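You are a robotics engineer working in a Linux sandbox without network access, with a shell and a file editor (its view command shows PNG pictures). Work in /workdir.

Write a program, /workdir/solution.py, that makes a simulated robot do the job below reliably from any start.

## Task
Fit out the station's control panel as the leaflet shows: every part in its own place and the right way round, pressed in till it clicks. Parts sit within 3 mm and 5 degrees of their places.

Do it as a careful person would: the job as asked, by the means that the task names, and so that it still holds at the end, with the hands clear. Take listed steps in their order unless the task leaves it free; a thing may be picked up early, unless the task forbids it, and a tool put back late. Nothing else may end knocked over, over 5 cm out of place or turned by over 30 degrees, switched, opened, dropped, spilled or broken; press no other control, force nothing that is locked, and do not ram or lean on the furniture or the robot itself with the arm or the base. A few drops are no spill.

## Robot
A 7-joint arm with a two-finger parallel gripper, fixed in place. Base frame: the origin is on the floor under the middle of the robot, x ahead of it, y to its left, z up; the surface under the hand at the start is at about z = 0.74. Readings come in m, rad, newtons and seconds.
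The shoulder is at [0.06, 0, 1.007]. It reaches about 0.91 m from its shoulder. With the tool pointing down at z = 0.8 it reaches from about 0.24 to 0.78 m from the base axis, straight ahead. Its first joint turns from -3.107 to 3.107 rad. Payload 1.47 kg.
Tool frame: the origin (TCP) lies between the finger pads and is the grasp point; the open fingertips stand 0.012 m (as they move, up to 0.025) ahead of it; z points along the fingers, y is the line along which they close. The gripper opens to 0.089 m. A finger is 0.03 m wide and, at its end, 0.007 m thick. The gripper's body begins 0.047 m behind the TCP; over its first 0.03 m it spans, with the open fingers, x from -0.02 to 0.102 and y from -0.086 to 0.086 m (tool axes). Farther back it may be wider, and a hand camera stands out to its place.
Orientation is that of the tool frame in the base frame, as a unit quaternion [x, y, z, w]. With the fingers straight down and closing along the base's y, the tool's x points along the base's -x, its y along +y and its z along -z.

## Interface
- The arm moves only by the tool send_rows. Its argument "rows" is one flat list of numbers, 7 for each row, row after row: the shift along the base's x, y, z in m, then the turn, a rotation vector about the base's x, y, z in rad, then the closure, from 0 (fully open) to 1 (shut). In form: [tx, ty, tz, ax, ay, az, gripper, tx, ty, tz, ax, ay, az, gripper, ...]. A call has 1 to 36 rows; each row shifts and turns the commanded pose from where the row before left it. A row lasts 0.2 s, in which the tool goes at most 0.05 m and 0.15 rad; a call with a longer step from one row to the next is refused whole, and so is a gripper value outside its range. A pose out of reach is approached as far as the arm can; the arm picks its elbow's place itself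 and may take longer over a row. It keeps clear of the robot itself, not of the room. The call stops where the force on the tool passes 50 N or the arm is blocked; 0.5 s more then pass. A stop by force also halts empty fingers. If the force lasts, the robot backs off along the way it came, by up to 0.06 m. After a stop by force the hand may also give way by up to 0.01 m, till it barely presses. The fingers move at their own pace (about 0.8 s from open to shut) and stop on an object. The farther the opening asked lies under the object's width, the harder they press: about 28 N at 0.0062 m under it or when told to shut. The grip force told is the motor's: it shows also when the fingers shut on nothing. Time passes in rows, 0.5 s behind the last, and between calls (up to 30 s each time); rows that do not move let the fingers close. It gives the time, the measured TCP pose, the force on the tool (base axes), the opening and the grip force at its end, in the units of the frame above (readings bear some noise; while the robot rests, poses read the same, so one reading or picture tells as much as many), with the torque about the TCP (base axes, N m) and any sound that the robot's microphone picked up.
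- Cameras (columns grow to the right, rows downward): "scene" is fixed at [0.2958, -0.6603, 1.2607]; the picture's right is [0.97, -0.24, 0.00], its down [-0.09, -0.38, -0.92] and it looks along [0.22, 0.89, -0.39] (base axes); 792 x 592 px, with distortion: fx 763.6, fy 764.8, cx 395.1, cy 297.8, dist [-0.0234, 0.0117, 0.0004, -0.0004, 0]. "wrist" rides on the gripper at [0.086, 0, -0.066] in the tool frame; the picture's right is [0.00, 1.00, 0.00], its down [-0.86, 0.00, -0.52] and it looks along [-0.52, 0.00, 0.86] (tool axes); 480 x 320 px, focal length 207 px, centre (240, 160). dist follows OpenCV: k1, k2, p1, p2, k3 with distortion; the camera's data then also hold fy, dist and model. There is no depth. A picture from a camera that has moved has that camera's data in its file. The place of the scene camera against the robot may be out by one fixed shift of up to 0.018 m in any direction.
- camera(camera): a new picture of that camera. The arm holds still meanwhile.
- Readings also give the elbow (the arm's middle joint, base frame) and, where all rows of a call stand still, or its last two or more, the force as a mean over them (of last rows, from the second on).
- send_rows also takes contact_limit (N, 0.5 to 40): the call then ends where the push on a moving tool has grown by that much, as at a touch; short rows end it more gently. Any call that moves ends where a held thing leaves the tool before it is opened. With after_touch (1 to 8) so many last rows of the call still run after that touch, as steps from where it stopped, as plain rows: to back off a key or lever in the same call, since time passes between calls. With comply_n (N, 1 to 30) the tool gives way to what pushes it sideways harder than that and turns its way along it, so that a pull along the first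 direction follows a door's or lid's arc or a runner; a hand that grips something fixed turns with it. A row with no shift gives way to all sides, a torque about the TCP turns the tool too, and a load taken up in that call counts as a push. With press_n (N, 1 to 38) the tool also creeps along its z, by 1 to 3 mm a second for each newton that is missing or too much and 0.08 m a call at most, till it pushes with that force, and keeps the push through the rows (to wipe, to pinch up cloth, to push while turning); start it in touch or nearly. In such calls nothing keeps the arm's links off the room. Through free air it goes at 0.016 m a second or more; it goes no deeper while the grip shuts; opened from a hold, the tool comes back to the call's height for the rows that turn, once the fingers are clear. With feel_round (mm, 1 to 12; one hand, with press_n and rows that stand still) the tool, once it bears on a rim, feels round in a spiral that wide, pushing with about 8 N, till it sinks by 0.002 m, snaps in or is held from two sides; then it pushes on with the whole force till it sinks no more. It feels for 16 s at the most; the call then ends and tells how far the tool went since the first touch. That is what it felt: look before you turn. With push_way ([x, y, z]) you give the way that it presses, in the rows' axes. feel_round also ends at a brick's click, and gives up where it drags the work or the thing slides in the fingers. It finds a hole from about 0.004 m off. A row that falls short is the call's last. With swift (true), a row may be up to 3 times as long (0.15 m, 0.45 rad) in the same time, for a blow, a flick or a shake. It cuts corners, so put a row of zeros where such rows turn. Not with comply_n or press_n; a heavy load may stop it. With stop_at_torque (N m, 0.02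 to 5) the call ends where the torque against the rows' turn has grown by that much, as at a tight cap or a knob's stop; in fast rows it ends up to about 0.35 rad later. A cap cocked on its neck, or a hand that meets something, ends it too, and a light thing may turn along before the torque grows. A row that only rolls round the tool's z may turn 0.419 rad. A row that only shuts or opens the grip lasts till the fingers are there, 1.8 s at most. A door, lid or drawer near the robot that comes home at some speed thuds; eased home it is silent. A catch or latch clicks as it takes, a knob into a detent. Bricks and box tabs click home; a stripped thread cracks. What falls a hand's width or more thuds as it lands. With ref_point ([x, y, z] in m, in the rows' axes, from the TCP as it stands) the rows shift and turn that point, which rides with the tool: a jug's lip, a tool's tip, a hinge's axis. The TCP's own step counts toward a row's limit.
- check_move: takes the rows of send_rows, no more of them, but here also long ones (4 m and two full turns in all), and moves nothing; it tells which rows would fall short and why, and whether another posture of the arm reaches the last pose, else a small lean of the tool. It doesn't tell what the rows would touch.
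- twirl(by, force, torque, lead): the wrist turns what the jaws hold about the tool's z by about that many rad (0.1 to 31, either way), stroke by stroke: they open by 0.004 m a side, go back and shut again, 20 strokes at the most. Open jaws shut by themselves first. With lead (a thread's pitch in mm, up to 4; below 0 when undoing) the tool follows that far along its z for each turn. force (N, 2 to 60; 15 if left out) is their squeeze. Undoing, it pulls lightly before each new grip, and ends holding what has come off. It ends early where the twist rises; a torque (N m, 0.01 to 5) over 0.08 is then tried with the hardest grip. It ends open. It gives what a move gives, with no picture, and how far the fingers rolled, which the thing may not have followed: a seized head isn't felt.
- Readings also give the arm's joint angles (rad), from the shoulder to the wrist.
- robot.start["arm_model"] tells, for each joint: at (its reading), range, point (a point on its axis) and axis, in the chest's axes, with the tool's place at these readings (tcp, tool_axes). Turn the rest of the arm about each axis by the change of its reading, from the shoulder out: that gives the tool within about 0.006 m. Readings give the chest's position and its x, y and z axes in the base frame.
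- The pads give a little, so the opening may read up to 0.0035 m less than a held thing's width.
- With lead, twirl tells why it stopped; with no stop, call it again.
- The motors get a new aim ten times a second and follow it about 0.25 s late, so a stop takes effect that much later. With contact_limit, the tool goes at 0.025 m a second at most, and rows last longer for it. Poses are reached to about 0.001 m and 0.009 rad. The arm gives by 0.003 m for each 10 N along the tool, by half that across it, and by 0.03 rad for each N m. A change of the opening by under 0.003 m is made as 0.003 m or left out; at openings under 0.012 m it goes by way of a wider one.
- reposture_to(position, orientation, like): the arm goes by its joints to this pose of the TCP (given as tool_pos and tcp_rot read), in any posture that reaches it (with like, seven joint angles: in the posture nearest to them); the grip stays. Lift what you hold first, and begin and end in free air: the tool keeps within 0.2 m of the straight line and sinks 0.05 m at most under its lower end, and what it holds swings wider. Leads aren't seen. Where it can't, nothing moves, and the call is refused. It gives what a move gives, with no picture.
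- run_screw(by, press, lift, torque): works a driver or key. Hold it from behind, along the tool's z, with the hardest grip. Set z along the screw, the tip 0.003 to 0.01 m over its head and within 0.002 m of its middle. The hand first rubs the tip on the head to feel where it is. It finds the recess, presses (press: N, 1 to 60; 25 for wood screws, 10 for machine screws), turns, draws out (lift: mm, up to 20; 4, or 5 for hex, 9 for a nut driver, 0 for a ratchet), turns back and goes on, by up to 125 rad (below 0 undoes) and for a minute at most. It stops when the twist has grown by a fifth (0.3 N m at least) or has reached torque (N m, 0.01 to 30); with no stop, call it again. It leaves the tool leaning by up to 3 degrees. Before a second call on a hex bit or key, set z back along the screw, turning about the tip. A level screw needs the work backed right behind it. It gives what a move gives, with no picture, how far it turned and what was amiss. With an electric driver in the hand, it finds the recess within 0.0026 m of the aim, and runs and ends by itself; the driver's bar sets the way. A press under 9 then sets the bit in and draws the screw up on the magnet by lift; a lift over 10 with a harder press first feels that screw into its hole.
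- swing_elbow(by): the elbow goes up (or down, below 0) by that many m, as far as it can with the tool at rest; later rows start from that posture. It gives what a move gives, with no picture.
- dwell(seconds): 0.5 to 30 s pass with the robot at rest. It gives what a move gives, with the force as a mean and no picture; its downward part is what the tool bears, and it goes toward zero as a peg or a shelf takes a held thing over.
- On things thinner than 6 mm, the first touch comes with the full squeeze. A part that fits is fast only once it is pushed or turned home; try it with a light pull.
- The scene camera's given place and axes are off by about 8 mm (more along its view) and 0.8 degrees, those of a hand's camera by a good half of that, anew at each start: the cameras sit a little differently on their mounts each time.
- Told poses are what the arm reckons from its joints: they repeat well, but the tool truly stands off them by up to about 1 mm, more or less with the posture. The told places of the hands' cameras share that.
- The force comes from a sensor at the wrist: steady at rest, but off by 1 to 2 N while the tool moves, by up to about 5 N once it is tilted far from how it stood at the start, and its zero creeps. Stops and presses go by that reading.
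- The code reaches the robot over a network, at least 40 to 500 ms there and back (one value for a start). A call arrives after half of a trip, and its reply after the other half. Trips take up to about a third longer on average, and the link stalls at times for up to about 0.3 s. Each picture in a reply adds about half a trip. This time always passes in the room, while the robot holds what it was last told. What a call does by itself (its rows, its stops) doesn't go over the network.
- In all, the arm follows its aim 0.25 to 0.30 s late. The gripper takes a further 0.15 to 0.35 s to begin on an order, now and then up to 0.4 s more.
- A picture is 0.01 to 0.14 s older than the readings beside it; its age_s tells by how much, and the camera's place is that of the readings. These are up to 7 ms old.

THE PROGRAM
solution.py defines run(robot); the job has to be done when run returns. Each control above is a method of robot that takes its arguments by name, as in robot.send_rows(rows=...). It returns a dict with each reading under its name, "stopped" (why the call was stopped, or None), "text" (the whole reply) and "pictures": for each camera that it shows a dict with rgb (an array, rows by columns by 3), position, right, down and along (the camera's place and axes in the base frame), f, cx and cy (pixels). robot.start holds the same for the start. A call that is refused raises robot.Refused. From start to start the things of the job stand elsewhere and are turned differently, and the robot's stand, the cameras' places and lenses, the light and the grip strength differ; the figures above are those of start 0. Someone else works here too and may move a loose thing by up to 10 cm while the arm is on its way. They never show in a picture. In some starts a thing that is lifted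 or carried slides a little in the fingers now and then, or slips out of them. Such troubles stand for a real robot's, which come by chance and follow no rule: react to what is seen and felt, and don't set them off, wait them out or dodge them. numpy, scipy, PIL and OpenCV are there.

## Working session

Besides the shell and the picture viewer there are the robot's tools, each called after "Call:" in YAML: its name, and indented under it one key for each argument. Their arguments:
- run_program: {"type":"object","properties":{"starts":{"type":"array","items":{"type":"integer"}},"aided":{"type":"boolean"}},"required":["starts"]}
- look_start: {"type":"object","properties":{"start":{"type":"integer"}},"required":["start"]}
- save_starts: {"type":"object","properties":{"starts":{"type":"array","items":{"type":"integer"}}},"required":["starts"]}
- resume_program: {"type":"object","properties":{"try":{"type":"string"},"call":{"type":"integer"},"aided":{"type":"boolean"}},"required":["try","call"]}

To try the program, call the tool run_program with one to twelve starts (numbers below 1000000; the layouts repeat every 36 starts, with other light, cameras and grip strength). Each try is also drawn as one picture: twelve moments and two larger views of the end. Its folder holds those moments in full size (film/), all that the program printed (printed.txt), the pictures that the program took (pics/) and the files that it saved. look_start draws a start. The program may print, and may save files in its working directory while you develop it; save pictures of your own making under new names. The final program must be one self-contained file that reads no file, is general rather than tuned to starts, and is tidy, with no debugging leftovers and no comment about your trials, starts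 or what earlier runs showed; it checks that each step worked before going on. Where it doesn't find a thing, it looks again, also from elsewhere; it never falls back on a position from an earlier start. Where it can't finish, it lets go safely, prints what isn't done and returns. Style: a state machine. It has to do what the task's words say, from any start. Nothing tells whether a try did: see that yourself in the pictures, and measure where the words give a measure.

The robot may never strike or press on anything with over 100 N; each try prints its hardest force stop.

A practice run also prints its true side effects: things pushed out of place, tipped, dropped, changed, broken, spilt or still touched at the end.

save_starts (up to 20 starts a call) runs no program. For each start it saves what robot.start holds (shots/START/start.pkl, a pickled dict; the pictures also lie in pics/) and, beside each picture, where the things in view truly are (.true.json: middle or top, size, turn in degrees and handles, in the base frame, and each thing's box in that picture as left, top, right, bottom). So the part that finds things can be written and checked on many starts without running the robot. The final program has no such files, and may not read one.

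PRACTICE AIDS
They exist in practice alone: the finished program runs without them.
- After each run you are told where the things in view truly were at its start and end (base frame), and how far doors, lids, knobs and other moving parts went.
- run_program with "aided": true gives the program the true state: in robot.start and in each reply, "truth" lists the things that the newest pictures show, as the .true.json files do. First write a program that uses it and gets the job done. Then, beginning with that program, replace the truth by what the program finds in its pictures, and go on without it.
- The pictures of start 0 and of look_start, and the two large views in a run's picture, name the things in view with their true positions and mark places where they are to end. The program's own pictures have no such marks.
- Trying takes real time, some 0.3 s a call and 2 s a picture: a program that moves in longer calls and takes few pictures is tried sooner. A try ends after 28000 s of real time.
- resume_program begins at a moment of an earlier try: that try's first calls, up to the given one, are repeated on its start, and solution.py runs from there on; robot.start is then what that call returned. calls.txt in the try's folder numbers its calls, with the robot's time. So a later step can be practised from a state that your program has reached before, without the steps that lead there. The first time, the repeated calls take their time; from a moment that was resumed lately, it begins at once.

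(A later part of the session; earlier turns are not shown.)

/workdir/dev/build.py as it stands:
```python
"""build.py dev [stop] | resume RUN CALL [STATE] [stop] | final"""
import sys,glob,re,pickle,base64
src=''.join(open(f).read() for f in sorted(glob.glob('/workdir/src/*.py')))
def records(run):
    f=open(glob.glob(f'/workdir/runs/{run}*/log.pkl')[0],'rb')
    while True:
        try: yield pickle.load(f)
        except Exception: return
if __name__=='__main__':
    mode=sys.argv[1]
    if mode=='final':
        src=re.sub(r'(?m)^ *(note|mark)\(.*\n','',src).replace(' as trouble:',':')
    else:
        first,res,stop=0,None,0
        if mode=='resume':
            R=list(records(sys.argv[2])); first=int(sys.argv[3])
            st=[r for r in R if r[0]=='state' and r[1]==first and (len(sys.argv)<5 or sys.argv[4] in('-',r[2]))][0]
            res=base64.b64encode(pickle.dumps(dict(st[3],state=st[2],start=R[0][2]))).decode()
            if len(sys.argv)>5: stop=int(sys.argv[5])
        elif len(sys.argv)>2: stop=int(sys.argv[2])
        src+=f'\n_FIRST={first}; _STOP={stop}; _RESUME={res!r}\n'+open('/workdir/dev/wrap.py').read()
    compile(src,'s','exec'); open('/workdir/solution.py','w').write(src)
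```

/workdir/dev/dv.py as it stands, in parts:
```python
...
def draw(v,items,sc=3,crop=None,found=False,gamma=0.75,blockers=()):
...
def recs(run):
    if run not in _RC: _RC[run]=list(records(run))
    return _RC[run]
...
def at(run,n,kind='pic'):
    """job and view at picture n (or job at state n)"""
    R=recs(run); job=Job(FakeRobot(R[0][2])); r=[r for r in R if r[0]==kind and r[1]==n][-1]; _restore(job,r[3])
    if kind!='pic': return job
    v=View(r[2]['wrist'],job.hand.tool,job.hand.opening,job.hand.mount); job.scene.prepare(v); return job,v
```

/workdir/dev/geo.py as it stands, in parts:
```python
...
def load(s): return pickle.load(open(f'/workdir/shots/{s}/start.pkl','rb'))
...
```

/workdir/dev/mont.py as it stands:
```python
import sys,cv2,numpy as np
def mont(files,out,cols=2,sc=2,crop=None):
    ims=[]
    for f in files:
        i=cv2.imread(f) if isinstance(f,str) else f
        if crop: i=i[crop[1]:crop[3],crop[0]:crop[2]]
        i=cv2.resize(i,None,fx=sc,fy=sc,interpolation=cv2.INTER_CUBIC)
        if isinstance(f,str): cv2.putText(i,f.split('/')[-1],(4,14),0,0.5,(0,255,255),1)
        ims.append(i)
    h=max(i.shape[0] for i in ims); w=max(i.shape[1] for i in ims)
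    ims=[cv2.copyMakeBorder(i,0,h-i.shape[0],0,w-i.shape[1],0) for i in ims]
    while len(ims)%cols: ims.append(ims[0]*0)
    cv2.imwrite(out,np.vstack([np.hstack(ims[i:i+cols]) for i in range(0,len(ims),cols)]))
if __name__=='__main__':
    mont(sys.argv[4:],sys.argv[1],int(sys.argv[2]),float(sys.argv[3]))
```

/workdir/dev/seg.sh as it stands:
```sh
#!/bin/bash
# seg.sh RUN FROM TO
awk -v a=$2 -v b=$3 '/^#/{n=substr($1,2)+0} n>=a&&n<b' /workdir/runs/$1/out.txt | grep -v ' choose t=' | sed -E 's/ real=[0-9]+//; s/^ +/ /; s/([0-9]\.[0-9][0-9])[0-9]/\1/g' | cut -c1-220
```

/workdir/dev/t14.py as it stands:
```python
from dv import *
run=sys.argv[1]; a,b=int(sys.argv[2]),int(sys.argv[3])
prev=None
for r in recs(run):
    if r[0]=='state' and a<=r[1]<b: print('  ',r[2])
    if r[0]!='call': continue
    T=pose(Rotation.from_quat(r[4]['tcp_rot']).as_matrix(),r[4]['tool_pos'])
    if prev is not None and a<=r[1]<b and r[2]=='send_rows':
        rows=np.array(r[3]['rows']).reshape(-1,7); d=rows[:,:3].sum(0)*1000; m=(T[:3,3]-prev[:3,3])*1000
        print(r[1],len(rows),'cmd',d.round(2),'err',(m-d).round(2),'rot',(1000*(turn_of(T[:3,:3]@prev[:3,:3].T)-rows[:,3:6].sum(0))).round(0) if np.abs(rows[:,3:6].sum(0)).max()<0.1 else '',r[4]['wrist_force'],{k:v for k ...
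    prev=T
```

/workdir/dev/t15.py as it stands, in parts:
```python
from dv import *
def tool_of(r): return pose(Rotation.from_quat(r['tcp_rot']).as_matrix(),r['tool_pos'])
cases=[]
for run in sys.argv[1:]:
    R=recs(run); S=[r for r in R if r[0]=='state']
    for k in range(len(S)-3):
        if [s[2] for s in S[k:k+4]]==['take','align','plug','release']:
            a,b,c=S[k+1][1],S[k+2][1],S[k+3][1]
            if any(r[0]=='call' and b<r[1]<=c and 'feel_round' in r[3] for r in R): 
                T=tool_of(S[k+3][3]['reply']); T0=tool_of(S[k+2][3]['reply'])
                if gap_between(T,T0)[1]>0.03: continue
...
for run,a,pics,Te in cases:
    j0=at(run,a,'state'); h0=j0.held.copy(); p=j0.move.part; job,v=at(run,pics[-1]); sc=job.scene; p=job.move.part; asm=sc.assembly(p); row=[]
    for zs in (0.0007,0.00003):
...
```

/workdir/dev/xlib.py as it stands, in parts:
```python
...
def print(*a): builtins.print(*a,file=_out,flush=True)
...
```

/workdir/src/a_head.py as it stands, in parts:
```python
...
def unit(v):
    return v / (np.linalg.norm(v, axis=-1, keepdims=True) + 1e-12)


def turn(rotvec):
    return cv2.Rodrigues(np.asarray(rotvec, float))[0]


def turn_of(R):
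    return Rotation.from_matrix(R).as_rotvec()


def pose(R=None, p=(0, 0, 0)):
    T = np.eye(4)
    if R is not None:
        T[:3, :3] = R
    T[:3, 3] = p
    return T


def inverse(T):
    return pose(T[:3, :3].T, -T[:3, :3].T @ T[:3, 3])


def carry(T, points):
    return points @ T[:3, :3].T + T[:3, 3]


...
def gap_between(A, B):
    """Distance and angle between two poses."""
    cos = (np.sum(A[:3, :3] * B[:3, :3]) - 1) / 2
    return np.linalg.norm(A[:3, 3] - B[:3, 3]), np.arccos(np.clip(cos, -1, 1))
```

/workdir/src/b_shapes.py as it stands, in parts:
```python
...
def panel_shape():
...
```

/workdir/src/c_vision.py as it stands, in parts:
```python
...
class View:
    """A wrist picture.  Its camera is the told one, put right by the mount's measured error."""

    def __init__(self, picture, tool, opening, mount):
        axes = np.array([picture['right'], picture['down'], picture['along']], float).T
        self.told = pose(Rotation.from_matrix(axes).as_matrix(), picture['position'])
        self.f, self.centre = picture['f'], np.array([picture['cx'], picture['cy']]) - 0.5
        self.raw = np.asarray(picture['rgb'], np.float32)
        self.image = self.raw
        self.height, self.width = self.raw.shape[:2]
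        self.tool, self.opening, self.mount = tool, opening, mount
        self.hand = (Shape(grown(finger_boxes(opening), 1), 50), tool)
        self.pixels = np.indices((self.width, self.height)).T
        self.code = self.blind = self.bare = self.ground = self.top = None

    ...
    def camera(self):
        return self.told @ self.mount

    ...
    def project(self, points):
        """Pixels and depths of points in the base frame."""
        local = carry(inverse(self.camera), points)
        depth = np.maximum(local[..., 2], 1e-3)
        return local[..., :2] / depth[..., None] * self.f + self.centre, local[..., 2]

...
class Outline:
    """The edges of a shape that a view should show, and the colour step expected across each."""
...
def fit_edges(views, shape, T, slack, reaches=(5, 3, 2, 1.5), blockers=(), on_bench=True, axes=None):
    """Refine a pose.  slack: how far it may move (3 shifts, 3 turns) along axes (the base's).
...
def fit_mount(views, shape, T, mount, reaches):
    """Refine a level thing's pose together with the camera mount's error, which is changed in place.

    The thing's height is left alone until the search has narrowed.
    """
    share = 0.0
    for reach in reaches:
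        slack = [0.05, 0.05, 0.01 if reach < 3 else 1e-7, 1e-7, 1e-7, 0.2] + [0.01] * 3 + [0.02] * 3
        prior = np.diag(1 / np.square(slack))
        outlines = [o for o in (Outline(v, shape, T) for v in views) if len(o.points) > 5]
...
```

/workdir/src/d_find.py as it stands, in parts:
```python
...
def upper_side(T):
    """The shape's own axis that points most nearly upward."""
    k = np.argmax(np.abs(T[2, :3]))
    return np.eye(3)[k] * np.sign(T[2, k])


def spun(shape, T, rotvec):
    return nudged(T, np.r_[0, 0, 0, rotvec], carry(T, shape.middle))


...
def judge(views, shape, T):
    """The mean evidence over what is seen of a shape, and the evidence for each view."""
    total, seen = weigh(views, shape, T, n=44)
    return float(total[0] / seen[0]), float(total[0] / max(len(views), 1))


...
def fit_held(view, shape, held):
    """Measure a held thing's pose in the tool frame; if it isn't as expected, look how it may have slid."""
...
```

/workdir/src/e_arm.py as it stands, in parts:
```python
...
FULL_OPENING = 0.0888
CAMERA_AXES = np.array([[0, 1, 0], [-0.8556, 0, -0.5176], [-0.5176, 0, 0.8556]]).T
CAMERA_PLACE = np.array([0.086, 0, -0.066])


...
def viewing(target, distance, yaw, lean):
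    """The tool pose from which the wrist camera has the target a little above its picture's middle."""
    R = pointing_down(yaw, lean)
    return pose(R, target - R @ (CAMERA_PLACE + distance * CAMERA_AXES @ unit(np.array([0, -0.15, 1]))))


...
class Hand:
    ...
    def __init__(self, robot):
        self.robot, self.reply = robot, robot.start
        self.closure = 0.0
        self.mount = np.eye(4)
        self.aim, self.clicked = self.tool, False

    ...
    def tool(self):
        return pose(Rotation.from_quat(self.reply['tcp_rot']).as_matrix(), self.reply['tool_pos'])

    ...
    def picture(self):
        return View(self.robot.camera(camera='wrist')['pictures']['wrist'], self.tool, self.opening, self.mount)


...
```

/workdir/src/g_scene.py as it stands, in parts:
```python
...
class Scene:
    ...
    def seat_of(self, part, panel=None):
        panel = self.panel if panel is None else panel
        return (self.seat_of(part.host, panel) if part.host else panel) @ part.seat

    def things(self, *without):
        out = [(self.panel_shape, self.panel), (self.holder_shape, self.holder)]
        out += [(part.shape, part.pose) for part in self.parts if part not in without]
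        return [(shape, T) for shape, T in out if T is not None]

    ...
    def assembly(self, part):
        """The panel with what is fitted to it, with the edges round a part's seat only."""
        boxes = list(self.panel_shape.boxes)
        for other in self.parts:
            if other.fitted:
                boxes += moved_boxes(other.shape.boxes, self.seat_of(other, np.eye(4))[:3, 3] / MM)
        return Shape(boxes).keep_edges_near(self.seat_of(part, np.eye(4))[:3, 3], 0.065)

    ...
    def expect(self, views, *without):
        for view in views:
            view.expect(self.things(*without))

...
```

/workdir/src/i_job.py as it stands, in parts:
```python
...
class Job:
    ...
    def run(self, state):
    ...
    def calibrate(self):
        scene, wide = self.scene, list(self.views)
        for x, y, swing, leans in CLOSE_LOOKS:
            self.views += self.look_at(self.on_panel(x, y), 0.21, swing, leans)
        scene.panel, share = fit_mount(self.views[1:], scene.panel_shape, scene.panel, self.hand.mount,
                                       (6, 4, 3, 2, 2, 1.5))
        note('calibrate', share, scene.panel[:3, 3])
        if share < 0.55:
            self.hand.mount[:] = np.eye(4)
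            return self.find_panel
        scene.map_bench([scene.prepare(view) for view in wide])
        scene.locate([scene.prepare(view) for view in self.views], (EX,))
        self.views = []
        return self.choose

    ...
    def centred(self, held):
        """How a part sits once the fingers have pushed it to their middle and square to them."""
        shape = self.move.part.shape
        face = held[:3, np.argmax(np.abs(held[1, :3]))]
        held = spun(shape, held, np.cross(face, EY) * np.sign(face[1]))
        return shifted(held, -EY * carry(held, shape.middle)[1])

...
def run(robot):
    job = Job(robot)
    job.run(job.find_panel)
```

```bash
cd /workdir && python - <<'E'
import re
def sub(f,a,b,n=1):
    s=open(f).read(); assert a in s,(f,a); open(f,'w').write(s.replace(a,b) if n==0 else s.replace(a,b,n))
sub('src/c_vision.py','''    """A wrist picture.  Its camera is the told one, put right by the mount's measured error."""

    def __init__(self, picture, tool, opening, mount):
        axes = np.array([picture['right'], picture['down'], picture['along']], float).T
        self.told = pose(Rotation.from_matrix(axes).as_matrix(), picture['position'])
''','''    """A wrist picture.  mount is the camera's pose in the tool frame, shared by all views."""

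    def __init__(self, picture, tool, opening, mount):
''')
sub('src/c_vision.py','return self.told @ self.mount','return self.tool @ self.mount')
sub('src/c_vision.py',"together with the camera mount's error, which is changed in place.","together with the camera's mount, which is changed in place.")
sub('src/e_arm.py','''CAMERA_AXES = np.array([[0, 1, 0], [-0.8556, 0, -0.5176], [-0.5176, 0, 0.8556]]).T
CAMERA_PLACE = np.array([0.086, 0, -0.066])
''','''NOMINAL_MOUNT = pose(turn(-EY * 0.544) @ turn(UP * np.pi / 2), (0.086, 0, -0.066))
''')
sub('src/e_arm.py','R @ (CAMERA_PLACE + distance * CAMERA_AXES @ unit(np.array([0, -0.15, 1]))))','R @ carry(NOMINAL_MOUNT, distance * unit(np.array([0, -0.15, 1]))))')
sub('src/e_arm.py','self.mount = np.eye(4)','self.mount = NOMINAL_MOUNT.copy()')
sub('src/i_job.py','self.hand.mount[:] = np.eye(4)','self.hand.mount[:] = NOMINAL_MOUNT')
s=open('dev/dv.py').read()
s=s.replace("    if kind!='pic': return job\n","    if run[:3]<='011': job.hand.mount[:],job.scene.panel=recal(run)\n    if kind!='pic': return job\n")
s+='''def tool_of(r): return pose(Rotation.from_quat(r['tcp_rot']).as_matrix(),r['tool_pos'])
_CAL={}
def recal(run):
    if run not in _CAL:
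        R=recs(run); s=[r for r in R if r[0]=='state' and r[2]=='choose'][0][3]; m=NOMINAL_MOUNT@s['mount']
        V=[View(r[2]['wrist'],tool_of(r[3]['reply']),0.0888,m) for r in R if r[0]=='pic' and 3<r[1]<28]
        _CAL[run]=m,fit_mount(V,panel_shape(),s['scene']['panel'],m,(3,2,2,1.5,1.5))[0]
    return _CAL[run]
'''
open('dev/dv.py','w').write(s)
s=open('dev/t15.py').read()
s=s.replace("j0=at(run,a,'state'); h0=j0.held.copy(); p=j0.move.part;","""ip=[r[1] for r in recs(run) if r[0]=='pic' and r[1]<a][-1]; j1,v1=at(run,ip); p=j1.move.part
    if p is j1.scene.card: continue
    P1=fit_edges([v1],p.shape,p.pose,ON_BENCH,(4,2.5,1.5),j1.scene.things(p))[0]
    h0=j1.centred(inverse(tool_of([r for r in recs(run) if r[0]=='call' and r[1]==a-1][0][4]))@P1);""")
open('dev/t15.py','w').write(s)
E
python -c "
import sys; sys.path.insert(0,'dev')
from dv import *
print(NOMINAL_MOUNT)"; python dev/t15.py 011_start0 011_start1 011_start2
```

```text
[[ 0.     -0.8556 -0.5176  0.086 ]
 [ 1.      0.      0.      0.    ]
 [ 0.     -0.5176  0.8556 -0.066 ]
 [ 0.      0.      0.      1.    ]]
0 43 powwer  -0.9   0.6  -0.9 |  -0.6   0.5  -0.1 |  -0.7   0.6  -0.6 |  -0.4   0.5   0.1 |  -0.1  -0.3   0.4 0.66
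0 70 prosor  -1.3   0.2  -1.2 |  -1.2   0.1  -0.7 |  -0.8   0.2  -0.5 |  -0.6   0.2   0.0 |  -0.6  -0.3  -0.5 0.62
0 113 inpput  -0.6   0.2  -0.4 |  -0.6   0.2  -0.5 |  -0.3   0.1   0.0 |  -0.3   0.1  -0.0 |  -0.3  -0.1   0.5 0.66
0 141 output  -0.5   0.2  -0.0 |  -0.6   0.2  -0.3 |  -0.7   0.2  -0.3 |  -0.8   0.2  -0.5 |  -0.2  -0.2   0.7 0.69
0 171 anague   0.1   0.3   0.3 |  -0.1   0.3  -0.1 |   0.2   0.3   0.4 |   0.0   0.3  -0.0 |   0.4  -0.3   0.5 0.67
0 210 endend  -0.1   0.1   0.4 |  -0.2   0.1   0.3 |   0.2   0.1   0.7 |   0.1   0.1   0.6 |  -0.3  -0.3   0.3 0.75
0 249 terwer  -0.0  -0.3  -0.3 |  -0.4  -0.3  -0.9 |   0.8  -0.3   0.9 |   0.4  -0.3   0.3 |   0.4  -0.1  -0.6 0.91
0 376 terput  -0.2  -0.4   1.1 |  -0.5  -0.4   0.3 |  -0.1  -0.4   1.2 |  -0.4  -0.4   0.4 |  -0.1  -0.1  -1.0 0.89
0 416 tergue  -0.7  -0.0  -0.7 |  -0.3  -0.0   0.1 |  -0.3  -0.0  -0.2 |   0.1   0.0   0.7 |   0.0   0.0  -0.6 0.93
0 459 rel  -0.8  -0.1  -0.5 |  -0.9  -0.1  -0.6 |  -0.4   0.0   0.3 |  -0.4   0.0   0.2 |  -1.2   0.0  -1.9 0.87
0 677 purse   -1.3  -0.2  -1.3 |  -1.4  -0.2  -1.4 |  -0.7  -0.1  -0.1 |  -0.7  -0.2  -0.2 |  -0.7   0.1  -3.0 0.84
0 719 yelse   -0.7  -0.1  -0.8 |  -0.8  -0.2  -1.0 |   0.0  -0.1   0.3 |  -0.0  -0.1   0.1 |   0.4   0.1  -1.1 0.90
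1 46 powwer  -0.1   0.3  -0.2 |   0.1   0.2   0.4 |  -0.3   0.3  -0.7 |  -0.1   0.2  -0.1 |  -0.0  -0.1   0.5 0.62
1 113 prosor  -0.9   0.4  -1.2 |  -0.6   0.2  -0.2 |  -1.1   0.4  -1.2 |  -0.8   0.2  -0.2 |  -0.6  -0.0  -0.0 0.67
1 140 inpput  -0.7   0.2  -0.7 |  -0.5   0.1  -0.1 |  -0.6   0.1  -0.5 |  -0.4  -0.0   0.1 |  -0.1  -0.1   0.1 0.67
1 189 output  -0.7   0.3  -0.7 |  -0.6   0.2  -0.2 |  -0.6   0.2  -0.5 |  -0.4   0.1  -0.0 |   0.2  -0.2   0.2 0.68
1 217 anague  -0.5   0.2  -0.5 |  -0.4   0.2  -0.2 |  -0.2   0.1  -0.2 |  -0.1   0.1   0.0 |  -0.1  -0.1   0.0 0.72
1 255 endend  -0.8   0.1  -0.8 |  -0.8   0.1  -0.7 |  -0.5   0.2  -0.5 |  -0.4   0.2  -0.4 |  -0.1  -0.2   0.3 0.77
1 282 terwer  -0.6   0.2  -0.1 |  -0.8   0.1  -0.3 |   0.4   0.2   1.5 |   0.2   0.1   1.2 |   0.9   0.0  -2.1 0.90
1 320 terput  -0.9   0.2   0.0 |  -0.9   0.2   0.1 |  -0.8   0.1   0.1 |  -0.9   0.1   0.1 |  -1.4  -0.1  -1.2 0.95
1 358 terput   5.1   0.1   2.7 |   5.3   0.1   3.2 |   3.2  -0.1  -0.5 |   3.4  -0.1  -0.1 |   2.9  -0.1   6.6 0.77
1 396 tergue  -0.7   0.2   0.1 |  -0.8   0.2  -0.2 |  -0.4   0.2   0.5 |  -0.5   0.2   0.2 |  -0.6  -0.0  -0.7 0.94
1 663 purse   -1.5   0.4  -1.9 |  -1.5   0.4  -1.7 |  -0.7   0.3  -0.9 |  -0.7   0.3  -0.7 |  -0.3  -0.1   0.2 0.83
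1 715 yelse   -0.9   0.0  -0.8 |  -1.0   0.0  -1.0 |   0.8  -0.2   1.9 |   0.8  -0.2   1.7 |   0.4  -0.0  -2.0 0.79
1 758 whise   -1.3  -0.1  -1.2 |  -1.8  -0.3  -2.0 |  -0.4  -0.1   0.0 |  -0.9  -0.3  -0.7 |  -1.1   0.1  -1.3 0.91
2 134 prosor  -0.8   0.1  -1.0 |  -0.6   0.0  -0.5 |  -0.7   0.0  -0.9 |  -0.6  -0.0  -0.5 |  -0.3  -0.3   0.1 0.65
2 161 inpput  -0.5   0.1  -0.4 |  -0.5   0.1  -0.3 |  -0.6   0.1  -0.5 |  -0.6   0.1  -0.4 |  -0.6  -0.1   0.5 0.67
2 190 output  -0.7   0.4  -0.8 |  -0.6   0.3  -0.6 |  -0.7   0.3  -0.7 |  -0.6   0.3  -0.4 |  -0.5  -0.1   0.6 0.63
2 217 anague  -0.8  -0.2  -0.3 |  -0.9  -0.2  -0.5 |  -0.7  -0.3  -0.2 |  -0.8  -0.2  -0.4 |  -0.8  -0.1   0.8 0.70
2 269 endend  -0.9  -0.3   0.0 |  -1.0  -0.3  -0.3 |  -0.9  -0.3  -0.0 |  -1.1  -0.3  -0.3 |  -0.6  -0.0  -0.2 0.73
2 557 terput  -0.8   0.0   0.7 |  -1.2  -0.0  -0.2 |  -0.1   0.0   1.5 |  -0.5  -0.0   0.6 |   0.6   0.1  -1.1 0.94
2 584 tergue  -0.5   0.3  -0.2 |  -0.3   0.3   0.1 |  -1.2   0.4  -0.9 |  -1.0   0.4  -0.6 |  -1.0   0.0  -0.1 0.94
2 666 rel  -1.5  -0.1  -1.1 |  -1.5  -0.1  -1.2 |  -1.3   0.0  -0.7 |  -1.3  -0.0  -0.7 |  -0.7   0.1   0.5 0.85
2 694 rel  -1.1   0.4  -0.3 |  -1.2   0.3  -0.6 |  -1.1   0.4  -0.3 |  -1.2   0.4  -0.6 |  -1.5   0.0  -1.8 0.88
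2 775 purse   -1.7   0.0  -2.4 |  -1.7  -0.0  -2.3 |  -0.8   0.0  -0.9 |  -0.7   0.0  -0.7 |  -1.1   0.1  -1.2 0.83
2 806 yelse   -0.6   0.2  -0.5 |  -0.9   0.1  -1.1 |  -0.4   0.1  -0.3 |  -0.7   0.0  -0.9 |  -0.1  -0.2  -0.8 0.95
2 833 whise   -1.0  -0.1  -0.4 |  -1.3  -0.2  -1.0 |  -0.8  -0.2  -0.2 |  -1.1  -0.3  -0.8 |   1.7  -0.0  -0.7 0.95
[-0.75  0.15 -0.5  -0.75  0.09 -0.3  -0.61  0.1  -0.22 -0.53  0.06 -0.09 -0.3  -0.06 -0.12  0.79]
[1.03 0.22 0.85 1.08 0.21 0.86 0.77 0.22 0.72 0.78 0.21 0.55 0.82 0.12 1.47 0.11]
```

```bash
cd /workdir && for r in 0 1 2 3; do echo s$r $(grep -h '  width' runs/011_start$r/out.txt | awk '{print int($4)}' | sort | uniq -c | awk '{print $2"x"$1}'); done; dev/seg.sh 011_start2 670 678 | grep -E 'touch|press|eased'; dev/seg.sh 011_start2 698 706| grep -E 'touch|press|eased'; dev/seg.sh 011_start2 138 146| grep -E 'touch|press|eased'; dev/seg.sh 011_start1 641 648| grep -E 'touch|press|eased'; dev/seg.sh 011_start0 436 443| grep -E 'touch|press|eased|feel';  python dev/t14.py 011_start2 671 677; grep -o 'memory card middle[^;]*;\|processor module middle[^;]*;' runs/011_start1/printed.txt runs/011_start1/calls.txt | head
```

```text
s0 24x1 26x5 27x40 28x1
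s1 19x1 20x1 24x1 26x1 27x46
s2 16x1 18x10 19x4 21x13 22x23 23x2 24x5 27x1
s3 27x2
 touch [-1.37 0.15 6.39] False
 press 10 [-1.36 0.14 4.60] [0.03 0.25 0.03] [-2.9 -1.3 9.5] False
 press 18 [-1.21 0.20 2.7] [0.29 0.23 0.03] [-3 -3.2 16.5] False
 press 27 [-1.54 0.34 -1.30] [0.38 0.02 0.03] [-3.9 -5.3 26.1] True
 eased [-1.63 0.22 -1.20] [0.95 0.13 0.02] [1.3 2.1 4.2]
 touch [-1.39 0.32 6.57] False
 press 10 [-1.20 0.43 4.87] [-0.04 0.17 0.17] [-2.6 -0.8 9.5] False
 press 18 [-1.09 0.22 3.07] [0.05 0.22 0.17] [-3.3 -2.9 17.2] False
 press 27 [-1.38 0.59 -0.92] [0.26 0.31 0.07] [-6 -5.3 27.4] True
 eased [-1.27 0.47 -0.82] [0.82 0.16 0.07] [1 -0.2 5.3]
 touch [-0.75 0.22 6.86] False
 press 10 [-0.64 0.33 3.26] [-0.02 -0.00 -0.06] [-4.1 -4.2 9.3] False
 press 18 [-0.76 0.05 -1.03] [0.29 0.12 -0.07] [-1.5 0.1 11.3] True
 eased [-0.73 0.02 -0.94] [0.33 0.01 -0.06] [0.8 2.7 1.9]
 touch [0.04 0.40 4.86] False
 press 10 [0.43 0.71 4.87] [-0.18 0.05 0.18] [-2.4 -2.5 9.9] False
 press 18 [0.43 0.85 4.87] [-0.18 0.05 0.18] [-3.6 -2.8 16.7] False
 press 27 [0.24 1.06 4.67] [0.28 0.12 0.18] [-4.1 -3.1 25.6] False
 press 36 [-1.46 1.42 2.87] [0.85 0.24 0.29] [-5.6 -3.1 35.4] False
 eased [-1.15 -1.31 3.18] [1.24 -0.09 -0.06] [2.8 2.6 4]
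 touch [-0.24 0.16 10.07] False
 press 10 [-0.45 1.25 9.87] [0.22 0.18 0.06] [-1.9 -2.2 10.1] False
 feel [0.03 -0.25 0.48] [0.1 0.3 0.1] True
 eased [0.10 -0.17 0.48] [-1.94 0.06 0.47] [-1 -0.7 2.7]
671 8 cmd [  0.43  -0.4  -11.22] err [-1.03  0.8   7.82] rot [ 3.  2. -2.] [0.1, 0.6, 0.3] {'contact_limit': 4} stopped in row 6: the force on 
672 5 cmd [0. 0. 0.] err [ 0.2  0.  -1.8] rot [-0.  4.  0.] [-2.9, -1.3, 9.5] {'press_n': 10, 'comply_n': 4}  
673 5 cmd [0. 0. 0.] err [ 0.  -0.2 -1.9] rot [ 3. -3. -0.] [-3.0, -3.2, 16.5] {'press_n': 18, 'comply_n': 4}  
674 5 cmd [0. 0. 0.] err [-0.3  0.4 -4. ] rot [-2. -4. -0.] [-3.9, -5.3, 26.1] {'press_n': 27, 'comply_n': 4}  snap
675 4 cmd [0. 0. 0.] err [-0.4 -0.4  0.1] rot [ 8. -6. -0.] [1.3, 2.1, 4.2] {'press_n': 1.5, 'comply_n': 2}  
   release
676 1 cmd [0. 0. 0.] err [ 0.   0.  -0.1] rot [-1. -2. -0.] [0.7, -0.1, -0.1] {}  
```

```bash
cd /workdir && cat > dev/t18.py <<'E'
from dv import *
for run in ['011_start0','011_start1','011_start2']:
    R=recs(run); st=None
    for r in R:
        if r[0]=='state': st=r[2]
        if r[0]=='pic' and st=='release':
            job,v=at(run,r[1]); p=job.move.part; sc=job.scene; asm=sc.assembly(p); S=sc.seat_of(p)
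            P,s2=fit_edges([v],asm,sc.panel,ON_PANEL,(3,2,1.5),[(p.shape,S)]); S=sc.seat_of(p,P)
            T,sh=fit_edges([v],p.shape,S,(0.002,0.002,1e-5,1e-5,1e-5,0.02),(3,2,1.5),[(asm,P)],on_bench=False)
            T2,sh2=fit_edges([v],p.shape,S,(0.003,0.003,0.003,1e-5,0.05,0.02),(3,2,1.5),[(asm,P)],on_bench=False,axes=P[:3,:3])
            o=inverse(S)@T; o2=inverse(S)@T2
            print(run[-1],r[1],p.name[:3]+p.name[-10:-7],((inverse(sc.panel)@P)[:3,3]*1000).round(1),'|',(o[:2,3]*1000).round(1),round(np.degrees(turn_of(o[:3,:3]))[2],1),round(sh,2),'|',(o2[:3,3]*1000).round(1),round(np.degrees(turn_of(o2[:3,:3]))[1],1))
E
python dev/t18.py | sort -k3,3 -s
```

```text
0 183 anague [ 0.3 -0.3  0.1] | [-0.4 -0.3] 0.3 0.78 | [-0.3 -0.3 -1.1] -1.1
1 228 anague [ 0.3 -0.3  0.3] | [-0. -0.] -0.1 0.85 | [-0.9 -0.   0.1] 1.2
2 228 anague [-0.  -0.5 -0.7] | [ 0. -0.] 0.3 0.79 | [ 0.5 -0.1 -0.7] -1.1
0 222 endend [ 0.2 -0.1  0. ] | [-0.2 -0.4] 0.1 0.87 | [-0.7 -0.4  0.1] 1.4
1 266 endend [-0.1 -0.1  0.2] | [-0.  0.] -0.6 0.89 | [-0.8  0.1 -0.2] 1.7
2 282 endend [-0.4 -0.3 -0.7] | [-0.6  0.2] 0.4 0.9 | [-0.9  0.3 -0.4] 0.2
0 125 inpput [ 0.4 -0.   0.3] | [-0.  -0.3] 0.2 0.77 | [-0.6 -0.3 -1.8] -1.0
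1 151 inpput [ 0.3 -0.   0.2] | [-0.  -0.4] 0.4 0.83 | [-0.3 -0.4 -0.1] 0.4
2 172 inpput [ 0.  -0.1 -0.5] | [-0.3 -0.3] 0.5 0.81 | [ 0.2 -0.3 -0.3] -0.7
0 443 mememo [ 0.2 -0.2 -0.2] | [-0.4  0.4] -0.8 0.98 | [-0.4  0.4  0.3] 0.1
1 422 mememo [-0.6  0.1  0.1] | [-0.6  0.1] 0.1 0.98 | [0.1 0.1 0.9] -0.3
2 610 mememo [-0.7  0.  -0.6] | [-0.3 -0.1] 0.8 0.96 | [ 0.1 -0.1  0.5] -0.0
0 154 output [ 0.1 -0.5  0.2] | [-0.1  0.3] 0.7 0.76 | [-0.6  0.3 -1.8] -1.2
1 200 output [ 0.3 -0.5  0.3] | [-0.  -0.2] 0.2 0.83 | [-0.8 -0.2 -0.2] 0.8
2 201 output [ 0.5 -0.3  0.5] | [0.3 0.1] -0.2 0.8 | [-0.   0.1 -0.9] -0.5
0 54 powwer [0.4 0.3 0.2] | [ 0.1 -0.1] -0.2 0.8 | [-1.6 -0.2 -1.2] 1.2
1 57 powwer [ 0.1 -0.   0.5] | [ 0.2 -0.3] 0.2 0.87 | [-0.5 -0.3 -0.7] 0.4
0 81 prosor [ 0.2  0.1 -0.3] | [-0.3 -0.5] 0.6 0.76 | [-1.3 -0.2 -2. ] 0.0
1 124 prosor [ 0.5 -0.   0.6] | [ 0.2 -0.3] -0.2 0.82 | [-0.8 -0.2 -0.9] 0.6
2 145 prosor [0.1 0.1 1.1] | [-0.1  0.1] -0.1 0.78 | [-1.   0.1 -0.9] 0.3
0 690 purse  [0.  0.1 0.1] | [ 0.1 -0.2] 0.8 0.83 | [ 1.  -0.2  0.2] -1.8
1 674 purse  [-0.3 -0.1 -0. ] | [ 0.5 -0.1] 0.1 0.88 | [ 1.  -0.1 -0.5] -1.9
2 790 purse  [0.1 0.1 0.3] | [1.3 0.1] 0.4 0.87 | [1.5 0.1 0.3] -0.1
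0 472 rel [ 0.2 -0.4 -0.5] | [ 0.1 -0.8] 0.7 0.87 | [-0.5 -0.8  0.4] 2.1
0 557 rel [-0.1  0.1 -0.4] | [-0.9 -1.3] 0.5 0.87 | [ 0.2 -1.3  2.8] 1.3
0 586 rel [ 0.2 -0.1  0.3] | [-0.3 -0.9] 0.4 0.9 | [ 0.1 -1.   2.1] 1.9
0 661 rel [ 0.1 -0.2 -0.1] | [-0.7 -1.6] 1.8 0.68 | [ 0.  -1.5  2.8] 1.9
1 483 rel [ 0.1 -0.2  0.4] | [-0.3 -2. ] 2.0 0.71 | [-2.3 -1.7 -2.7] 0.8
1 513 rel [ 0.1 -0.2 -0.1] | [-0.2 -2. ] 2.6 0.77 | [-1.5 -1.6 -0.9] 1.9
1 552 rel [ 0.1 -0.2 -0. ] | [ 0.2 -0.3] 0.0 0.9 | [-0.  -0.4  1.4] 2.5
1 582 rel [-0.1 -0.1  0.1] | [-0.4 -1.5] 1.0 0.87 | [-0.3 -1.7  1.6] 1.9
2 650 rel [ 0.4 -0.1  0.2] | [-0.2 -2. ] 1.6 0.82 | [-1.6 -1.9 -1.1] 1.7
2 678 rel [-0.4 -0.   0.1] | [-0.  -0.2] 0.1 0.87 | [-0.2 -0.2  1.5] 2.9
2 706 rel [0.2 0.  0.1] | [ 0.  -0.2] 0.1 0.88 | [-0.1 -0.2  1.6] 2.6
2 748 rel [-0.5  0.4  0.2] | [-0.7 -1.4] 0.6 0.87 | [-0.  -1.4  2.3] 1.6
0 427 tergue [ 0.  -0.4  0.4] | [-0.  -0.5] 0.6 0.9 | [ 1.1 -0.6  2. ] 0.3
1 407 tergue [-0.2 -0.2 -0.1] | [-0.1 -0.2] 0.2 0.95 | [ 1.  -0.2  1.9] 0.5
2 595 tergue [0.1 0.2 0.3] | [-0.  -0.3] 0.2 0.94 | [ 0.2 -0.3  0.7] 0.6
0 389 terput [-0.3 -0.3 -0.7] | [-0.9 -0.3] 0.2 0.81 | [ 5.2 -0.6  6.7] -4.7
1 331 terput [ 0.1 -0.3 -0.2] | [-0.6 -0.2] 0.2 0.94 | [ 0.  -0.3  0.7] -0.3
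1 369 terput [ 0.3 -0.2  0.7] | [ 0.5 -0.2] 0.5 0.92 | [ 1.2 -0.2  1.2] 0.4
2 568 terput [-0.4  0.  -0.6] | [-0.9 -0. ] 0.6 0.9 | [-0.5 -0.   1. ] 0.5
0 260 terwer [-0.5 -0.  -1. ] | [ 0.1 -0.5] -0.2 0.9 | [ 1.  -0.5  1.4] -0.1
1 293 terwer [-0.5 -0.6 -0.4] | [-0.1 -0.2] 0.2 0.87 | [ 0.8 -0.1  1.1] -0.7
0 775 whise  [ 0.1 -0.1 -0.1] | [-1.  -1.1] 1.2 0.87 | [ 1.1 -1.1  3.1] -1.0
1 771 whise  [-0.7 -0.6 -0.4] | [ 0.1 -0.2] -0.1 0.94 | [ 0.7 -0.2  1.9] 1.6
2 844 whise  [-0.6  0.2 -0.3] | [-0.  -0.1] 0.4 0.94 | [ 0.7 -0.2  2.3] 2.1
0 732 yelse  [-0.1  0.2 -0.2] | [-0.1 -0.5] 0.2 0.96 | [ 0.1 -0.5  0.7] 0.7
1 731 yelse  [-0.3 -0.2 -0.1] | [ 0.1 -0.5] -0.2 0.96 | [-0.3 -0.5  0.6] 2.3
2 817 yelse  [-0.2  0.3 -0.5] | [-0.2 -0.6] -0.2 0.96 | [ 0.  -0.6  1.2] 1.5
```

```bash
cd /workdir && cat > dev/ds.py <<'E'
"""dataset of inspect pictures whose believed way round is right"""
from dv import *
def inspect_cases(runs):
    out=[]
    for run in runs:
        R=recs(run); st=None; bad=set(); last=None; seen={}
        for r in R:
            if r[0]=='state':
                st=r[2]
                if last:
                    k,T=last; P=r[3]['parts'][k]['pose']; last=None
                    if P is None or gap_between(P,T)[1]>1: bad.add(k)
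            if r[0]=='pic' and st=='inspect':
                k=r[3]['move'][0]; T=r[3]['parts'][k]['pose']; last=(k,T)
                if k not in bad and k!=10: out.append((run,r[1]))
    return out
E
cat > dev/t19.py <<'E'
from ds import *
rows=[]
for run,n in inspect_cases(['011_start0','011_start1','011_start2','011_start3']):
    job,v=at(run,n); p=job.move.part; sc=job.scene; sc.expect([v],p); bl=sc.things(p); F=[]
    for h in HALF_TURNS:
        S,share=fit_edges([v],p.shape,spun(p.shape,p.pose,p.pose[:3,:3]@h),ON_BENCH,(4,2.5,1.5),bl)
        o=Outline(v,p.shape,S,bl); F.append((share,share*o.weight.sum(),judge([v],p.shape,S)[0]))
    F=np.array(F); rows.append((run,n,p.name,upper_side(p.pose),F))
pickle.dump(rows,open('dev/ways.pkl','wb'))
for run,n,name,up,F in rows:
    if 'fuse' in name: F=F[:3]
    d=F[0]-F[1:].max(0)
    if d[0]<0.03 or d[1]<0 or d[2]<0 or F[0,0]<0.7: print(run[-1],n,name[:3]+name[-10:-7],up.astype(int),F[:,0].round(2),F[:,1].round(0),F[:,2].round(1))
print(len(rows))
E
time python dev/t19.py
```

```text
0 84 inpput [1 0 0] [0.9  0.55 0.67 0.8 ] [398. 141. 300. 206.] [2.6 2.6 2.4 2.8]
0 185 endend [1 0 0] [0.89 0.28 0.3  0.79] [187.  75.  63. 214.] [2.5 1.3 1.3 2.5]
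0 224 terwer [1 0 0] [0.92 0.74 0.74 0.92] [112.  92.  92. 112.] [2.9 2.7 2.8 2.9]
0 235 terwer [1 0 0] [0.96 0.66 0.66 0.63] [184.  93.  93. 121.] [2.5 2.5 2.5 2.5]
0 246 terwer [0 0 1] [0.96 0.74 0.74 0.6 ] [181. 103. 103. 113.] [2.5 2.7 2.7 2.4]
0 262 terput [1 0 0] [0.85 0.73 0.73 0.64] [163. 103. 103. 123.] [2.5 2.7 2.8 2.4]
0 351 terput [1 0 0] [0.94 0.74 0.74 0.94] [114.  89.  89. 114.] [2.9 2.8 2.8 2.9]
0 362 terput [1 0 0] [0.89 0.57 0.57 0.61] [171.  79.  79. 117.] [2.4 2.6 2.6 2.5]
0 373 terput [0 0 1] [0.97 0.74 0.74 0.61] [183. 103. 103. 115.] [2.5 2.7 2.7 2.4]
0 391 tergue [1 0 0] [0.93 0.75 0.75 0.93] [113.  91.  91. 113.] [2.9 2.7 2.7 2.9]
0 402 tergue [1 0 0] [0.92 0.62 0.62 0.6 ] [176.  86.  86. 115.] [2.4 2.6 2.6 2.3]
0 413 tergue [0 0 1] [0.93 0.68 0.68 0.57] [176.  93.  93. 108.] [2.3 2.6 2.6 2.1]
0 588 rel [1 0 0] [0.7  0.12 0.16 0.64] [165.  28.  37. 155.] [2.6 0.9 0.9 2.4]
1 29 powwer [1 0 0] [0.79 0.6  0.6  0.59] [305. 157. 157. 216.] [2.4 2.5 2.5 2.1]
1 59 prosor [1 0 0] [0.78 0.34 0.29 0.54] [224. 207.  89. 319.] [2.5 1.7 1.7 2.4]
1 94 prosor [-1  0  0] [0.89 0.72 0.72 0.55] [312. 180. 180. 194.] [2.4 2.4 2.4 1.7]
1 230 endend [1 0 0] [0.92 0.42 0.4  0.96] [249.  88. 110. 202.] [2.5 0.9 0.9 2.5]
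1 279 terwer [0 0 1] [0.96 0.7  0.7  0.65] [182.  96.  96. 123.] [2.3 2.4 2.4 2.2]
1 306 terput [1 0 0] [0.94 0.73 0.73 0.66] [179.  98.  98. 127.] [2.5 2.6 2.6 2.4]
1 333 terput [1 0 0] [0.93 0.74 0.74 0.93] [114.  90.  90. 114.] [2.9 2.7 2.7 2.9]
1 344 terput [1 0 0] [0.97 0.64 0.64 0.68] [185.  90.  90. 129.] [2.5 2.6 2.6 2.5]
1 355 terput [0 0 1] [0.98 0.73 0.73 0.68] [184. 100. 100. 129.] [2.5 2.6 2.6 2.4]
1 371 tergue [1 0 0] [0.9  0.71 0.71 0.9 ] [110.  87.  87. 110.] [2.9 2.8 2.8 2.9]
2 29 powwer [1 0 0] [0.91 0.61 0.72 0.87] [535. 171. 423. 244.] [2.  1.7 1.7 2. ]
2 40 powwer [1 0 0] [0.79 0.66 0.66 0.58] [289. 171. 170. 213.] [1.5 2.  2.  1.2]
2 244 endend [1 0 0] [0.92 0.29 0.18 0.81] [194.  78.  39. 220.] [2.4 1.  0.5 2.4]
2 284 terput [1 0 0] [0.98 0.78 0.78 0.98] [118.  94.  94. 118.] [2.9 2.7 2.7 2.9]
2 295 terput [1 0 0] [0.92 0.63 0.63 0.57] [175.  88.  88. 108.] [2.4 2.5 2.5 2.4]
2 306 terput [0 0 1] [0.91 0.62 0.62 0.54] [171.  86.  86. 102.] [2.4 2.7 2.7 2.3]
2 322 terput [0 0 1] [0.98 0.71 0.71 0.62] [186.  99.  99. 117.] [2.4 2.8 2.8 2.3]
2 543 terput [1 0 0] [0.96 0.63 0.63 0.68] [183.  89.  89. 129.] [2.4 2.5 2.5 2.4]
2 554 terput [0 0 1] [0.96 0.7  0.7  0.6 ] [181.  96.  96. 114.] [2.4 2.7 2.8 2.4]
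2 570 tergue [1 0 0] [0.94 0.57 0.57 0.62] [179.  80.  80. 118.] [2.4 2.6 2.6 2.3]
2 581 tergue [0 0 1] [0.96 0.66 0.66 0.6 ] [182.  92.  92. 113.] [2.4 2.6 2.6 2.3]
2 612 rel [1 0 0] [0.77 0.36 0.36 0.75] [206.  97.  97. 201.] [2.6 1.5 1.5 2.5]
3 29 powwer [1 0 0] [0.83 0.66 0.66 0.63] [327. 173. 173. 252.] [1.6 1.9 1.9 1.2]
3 91 prosor [-1  0  0] [0.55 0.65 0.65 0.87] [197. 171. 171. 299.] [0.4 0.9 1.  1. ]
135
real	0m21.843s
user	0m30.989s
sys	0m0.432s
```

```bash
cd /workdir && df -h /workdir | tail -1; du -sh runs; cat > dev/t20.py <<'E'
from dv import *
for run in sys.argv[1:]:
    R=recs(run); S=[r for r in R if r[0]=='state']; out=[]
    for k in range(1,len(S)-2):
        if S[k][2]=='take' and S[k+1][2] in('align','set_down'):
            a=S[k+1][1]; pics=[r[1] for r in R if r[0]=='pic' and a<r[1]<=S[k+2][1]]
            if not pics: continue
            j1,v1=at(run,S[k][1]); p=j1.move.part; P0=S[k][3]['parts'][S[k][3]['move'][0]]['pose']
            if p is j1.scene.card: continue
            P1=fit_edges([v1],p.shape,P0,ON_BENCH,(3,2,1.5),j1.scene.things(p))[0]
            h0=j1.centred(inverse(tool_of([r for r in R if r[0]=='call' and r[1]==a-1][0][4]))@P1)
            job,v=at(run,pics[0]); h,sh=fit_held(v,p.shape,h0); pts=Outline(v,p.shape,v.tool@h0,(),False).points
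            d=np.linalg.norm(v.project(carry(v.tool@h,pts))[0]-v.project(carry(v.tool@h0,pts))[0],axis=1).mean()
            out.append(f'{d:.1f}'+S[k+1][2][0]+(f"[{a} {p.name[:3]} {((carry(h,p.shape.middle)-carry(h0,p.shape.middle))*1000)[[0,2]].round(1)} {np.degrees(turn_of(h[:3,:3]@h0[:3,:3].T))[1]:.0f}° {sh:.2f} g{(v.tool[2,[0,2]]*-1).round(1)}]" if d>1.8 else ''))
    print(run,' '.join(out))
E
python dev/t20.py 011_start0 011_start1 011_start2
```

```text
/dev/vda        252G  2.4G   79G   3% /
815M	runs
011_start0 0.4s 1.1a 0.9s 0.7a 1.4s 0.5s 1.1a 1.4s 1.3a 1.2s 0.7a 0.5s 0.4s 1.0a 1.2s 0.5s 0.6a 1.2s 1.1s 1.5s 0.7s 0.8s 0.3a 1.1s 0.3s 0.4a 1.0s 0.7a 1.1s 0.9a 0.7a 0.6a 1.1s 1.1a 0.6s 0.6s 0.7a 1.2a 0.4s 0.8a 0.7s 1.0s 0.8a 0.5s 1.1a 1.0a
011_start1 1.1a 0.5s 1.3s 1.3s 0.7a 1.0s 0.5a 0.6s 1.9s[178 out [-0.4  0.1] 1° 0.89 g[-0.9  0.5]] 0.4a 0.5s 0.4a 1.2s 0.4s 0.7a 0.4s 2.2a[282 ter [0.3 1.4] -1° 0.92 g[-0.  1.]] 0.4s 0.9s 1.2a 0.5s 0.1s 0.6a 0.7s 0.6s 0.5a 1.0s 2.0a[438 rel [0.4 0.8] -1° 0.87 g[0. 1.]] 0.5a 1.0s 1.1a 2.1s[518 rel [-0.8 -0.6] 1° 0.98 g[-0.9  0.5]] 0.7a 0.7s 1.0a 0.9s 0.9s 1.3a 1.1a 0.8a 1.0s 1.0s 0.9a 0.6s 1.2s 1.2a
011_start2 1.6s 3.5s[69 pow [-2.2  0.8] 2° 0.56 g[0.3 0.9]] 2.3s[112 pro [-1.4 -0.3] -1° 0.80 g[0. 1.]] 1.2s 0.6a 1.2s 1.3a 0.2s 1.6a 0.7s 2.1a[217 ana [-1.3 -0.2] 1° 0.79 g[0. 1.]] 1.6s 3.1s[258 end [3.  0.4] 4° 0.96 g[-0.9  0.5]] 0.8a 0.8s 1.1s 0.9a 3.3s[327 ter [-1.4  0. ] 4° 0.71 g[-0.  1.]] 4.1s[340 ter [-9.7 11.1] -7° 0.54 g[-0.  1.]] 2.9s[351 ter [-1.  -0.1] 3° 0.64 g[0. 1.]] 2.0s[362 ter [-0.6  0.2] 4° 0.63 g[-0.  1.]] 0.5s 2.8s[392 ter [-0.8 -0. ] 4° 0.66 g[-0.  1.]] 3.1s[403 ter [-1.2 -0.1] 4° 0.61 g[-0.  1.]] 3.1s[414 ter [-1.  -0.4] 3° 0.63 g[0. 1.]] 2.3s[425 ter [-0.5 -0. ] 4° 0.61 g[0. 1.]] 4.6s[436 ter [-8.8 11.6] 15° 0.67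 g[0. 1.]] 4.1s[447 ter [-9.6 10.9] -6° 0.56 g[0. 1.]] 2.0s[458 ter [-0.4 -0.1] 3° 0.62 g[-0.  1.]] 2.9s[469 ter [-0.9 -0.3] 4° 0.58 g[0. 1.]] 2.9s[480 ter [-0.9 -0.2] 4° 0.63 g[0. 1.]] 2.8s[491 ter [-1.2  0.1] 4° 0.64 g[0. 1.]] 1.7s 2.3s[513 ter [-0.1 -0.4] 4° 0.62 g[-0.  1.]] 2.5s[524 ter [-1.   0.2] 4° 0.57 g[-0.  1.]] 2.4s[535 ter [-0.2 -0.4] 4° 0.62 g[0. 1.]] 1.4s 0.8a 1.4s 0.9a 1.4s 2.0s[626 rel [-0.5 -0.1] 1° 0.99 g[-0.9  0.5]] 1.6a 2.1s[655 rel [ 0.4 -0.3] 3° 0.99 g[-0.9  0.5]] 1.0a 2.5s[683 rel [-0.1 -0.2] 3° 0.97 g[-0.9  0.5]] 0.7a 2.5s[711 rel [-0.6 -0.5] 3° 0.80 g[0.6 0.8]] 1.2s 1.5a 1.6s 0.7s 1.0a 1.7s 0.2a 1.9s[822 whi [-1.9  0.4] 0° 0.97 g[-0.9  0.5]] 2.4a[833 whi [1.3 0.6] -0° 0.78 g[-0.  1.]]
```

```bash
cd /workdir && python - <<'E'
import json,glob
for k in range(36):
    t=json.load(open(glob.glob(f'shots/{k}/pics/*scene*.true.json')[0])); t=t if isinstance(t,list) else t.get('things',t)
    if k==0: print(sorted({x['name'] for x in t}))
    print(k,[(x['name'][:4],x.get('yaw')) for x in t if 'card' in x['name'] or 'panel' in x['name']],end='; ')
E
rm -f v/a.png; cat > dev/crop.py <<'E'
from dv import *
ims=[]
for a in sys.argv[2:]:
    run,n=a.split(':'); job,v=at(run,int(n)); p=job.move.part
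    T=v.tool@job.held if job.held is not None else p.pose
    sc=int(sys.argv[1]); c=v.project(carry(T,p.shape.middle))[0]*sc
    im=cv2.getRectSubPix(draw(v,[],sc),(500,500),(float(round(c[0]))+.5,float(round(c[1]))+.5)); cv2.putText(im,a,(4,16),0,0.6,(0,255,255),1); ims.append(im)
mont(ims,'v/a.png',3,1)
E
python dev/crop.py 5 011_start0:429 011_start1:409 011_start2:597 011_start1:584 011_start1:595 011_start1:733; ls v/*leaf* v | head -30
```

```text
['analogue module', 'blue terminal block', 'end module', 'green terminal block', 'input module', 'memory card', 'orange terminal block', 'output module', 'plug-in relay', 'power module', 'processor module', 'purple fuse carrier', 'red terminal block']
0 [('memo', -45.0)]; 1 [('memo', -45.0)]; 2 [('memo', -45.0)]; 3 [('memo', -90.0)]; 4 [('memo', -45.0)]; 5 [('memo', -45.0)]; 6 [('memo', -45.0)]; 7 [('memo', -45.0)]; 8 [('memo', -45.0)]; 9 [('memo', -45.0)]; 10 [('memo', -90.0)]; 11 [('memo', -45.0)]; 12 [('memo', -45.0)]; 13 [('memo', -45.0)]; 14 [('memo', -45.0)]; 15 [('memo', -45.0)]; 16 [('memo', -90.0)]; 17 [('memo', -90.0)]; 18 [('memo', -90.0)]; 19 [('memo', -45.0)]; 20 [('memo', -45.0)]; 21 [('memo', -45.0)]; 22 [('memo', -90.0)]; 23 [('memo', -90.0)]; 24 [('memo', -45.0)]; 25 [('memo', -45.0)]; 26 [('memo', -45.0)]; 27 [('memo', -45.0)]; 28 [('memo', -45.0)]; 29 [('memo', -45.0)]; 30 [('memo', -45.0)]; 31 [('memo', -90.0)]; 32 [('memo', -45.0)]; 33 [('memo', -90.0)]; 34 [('memo', -45.0)]; 35 [('memo', -45.0)]; v:
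a.png
b.png
sc0.png
sc1.png
sc2.png
sc3.png
sc4.png
sc5.png
sc6.png
sc7.png
sc8.pngls: cannot access 'v/*leaf*': No such file or directory
```

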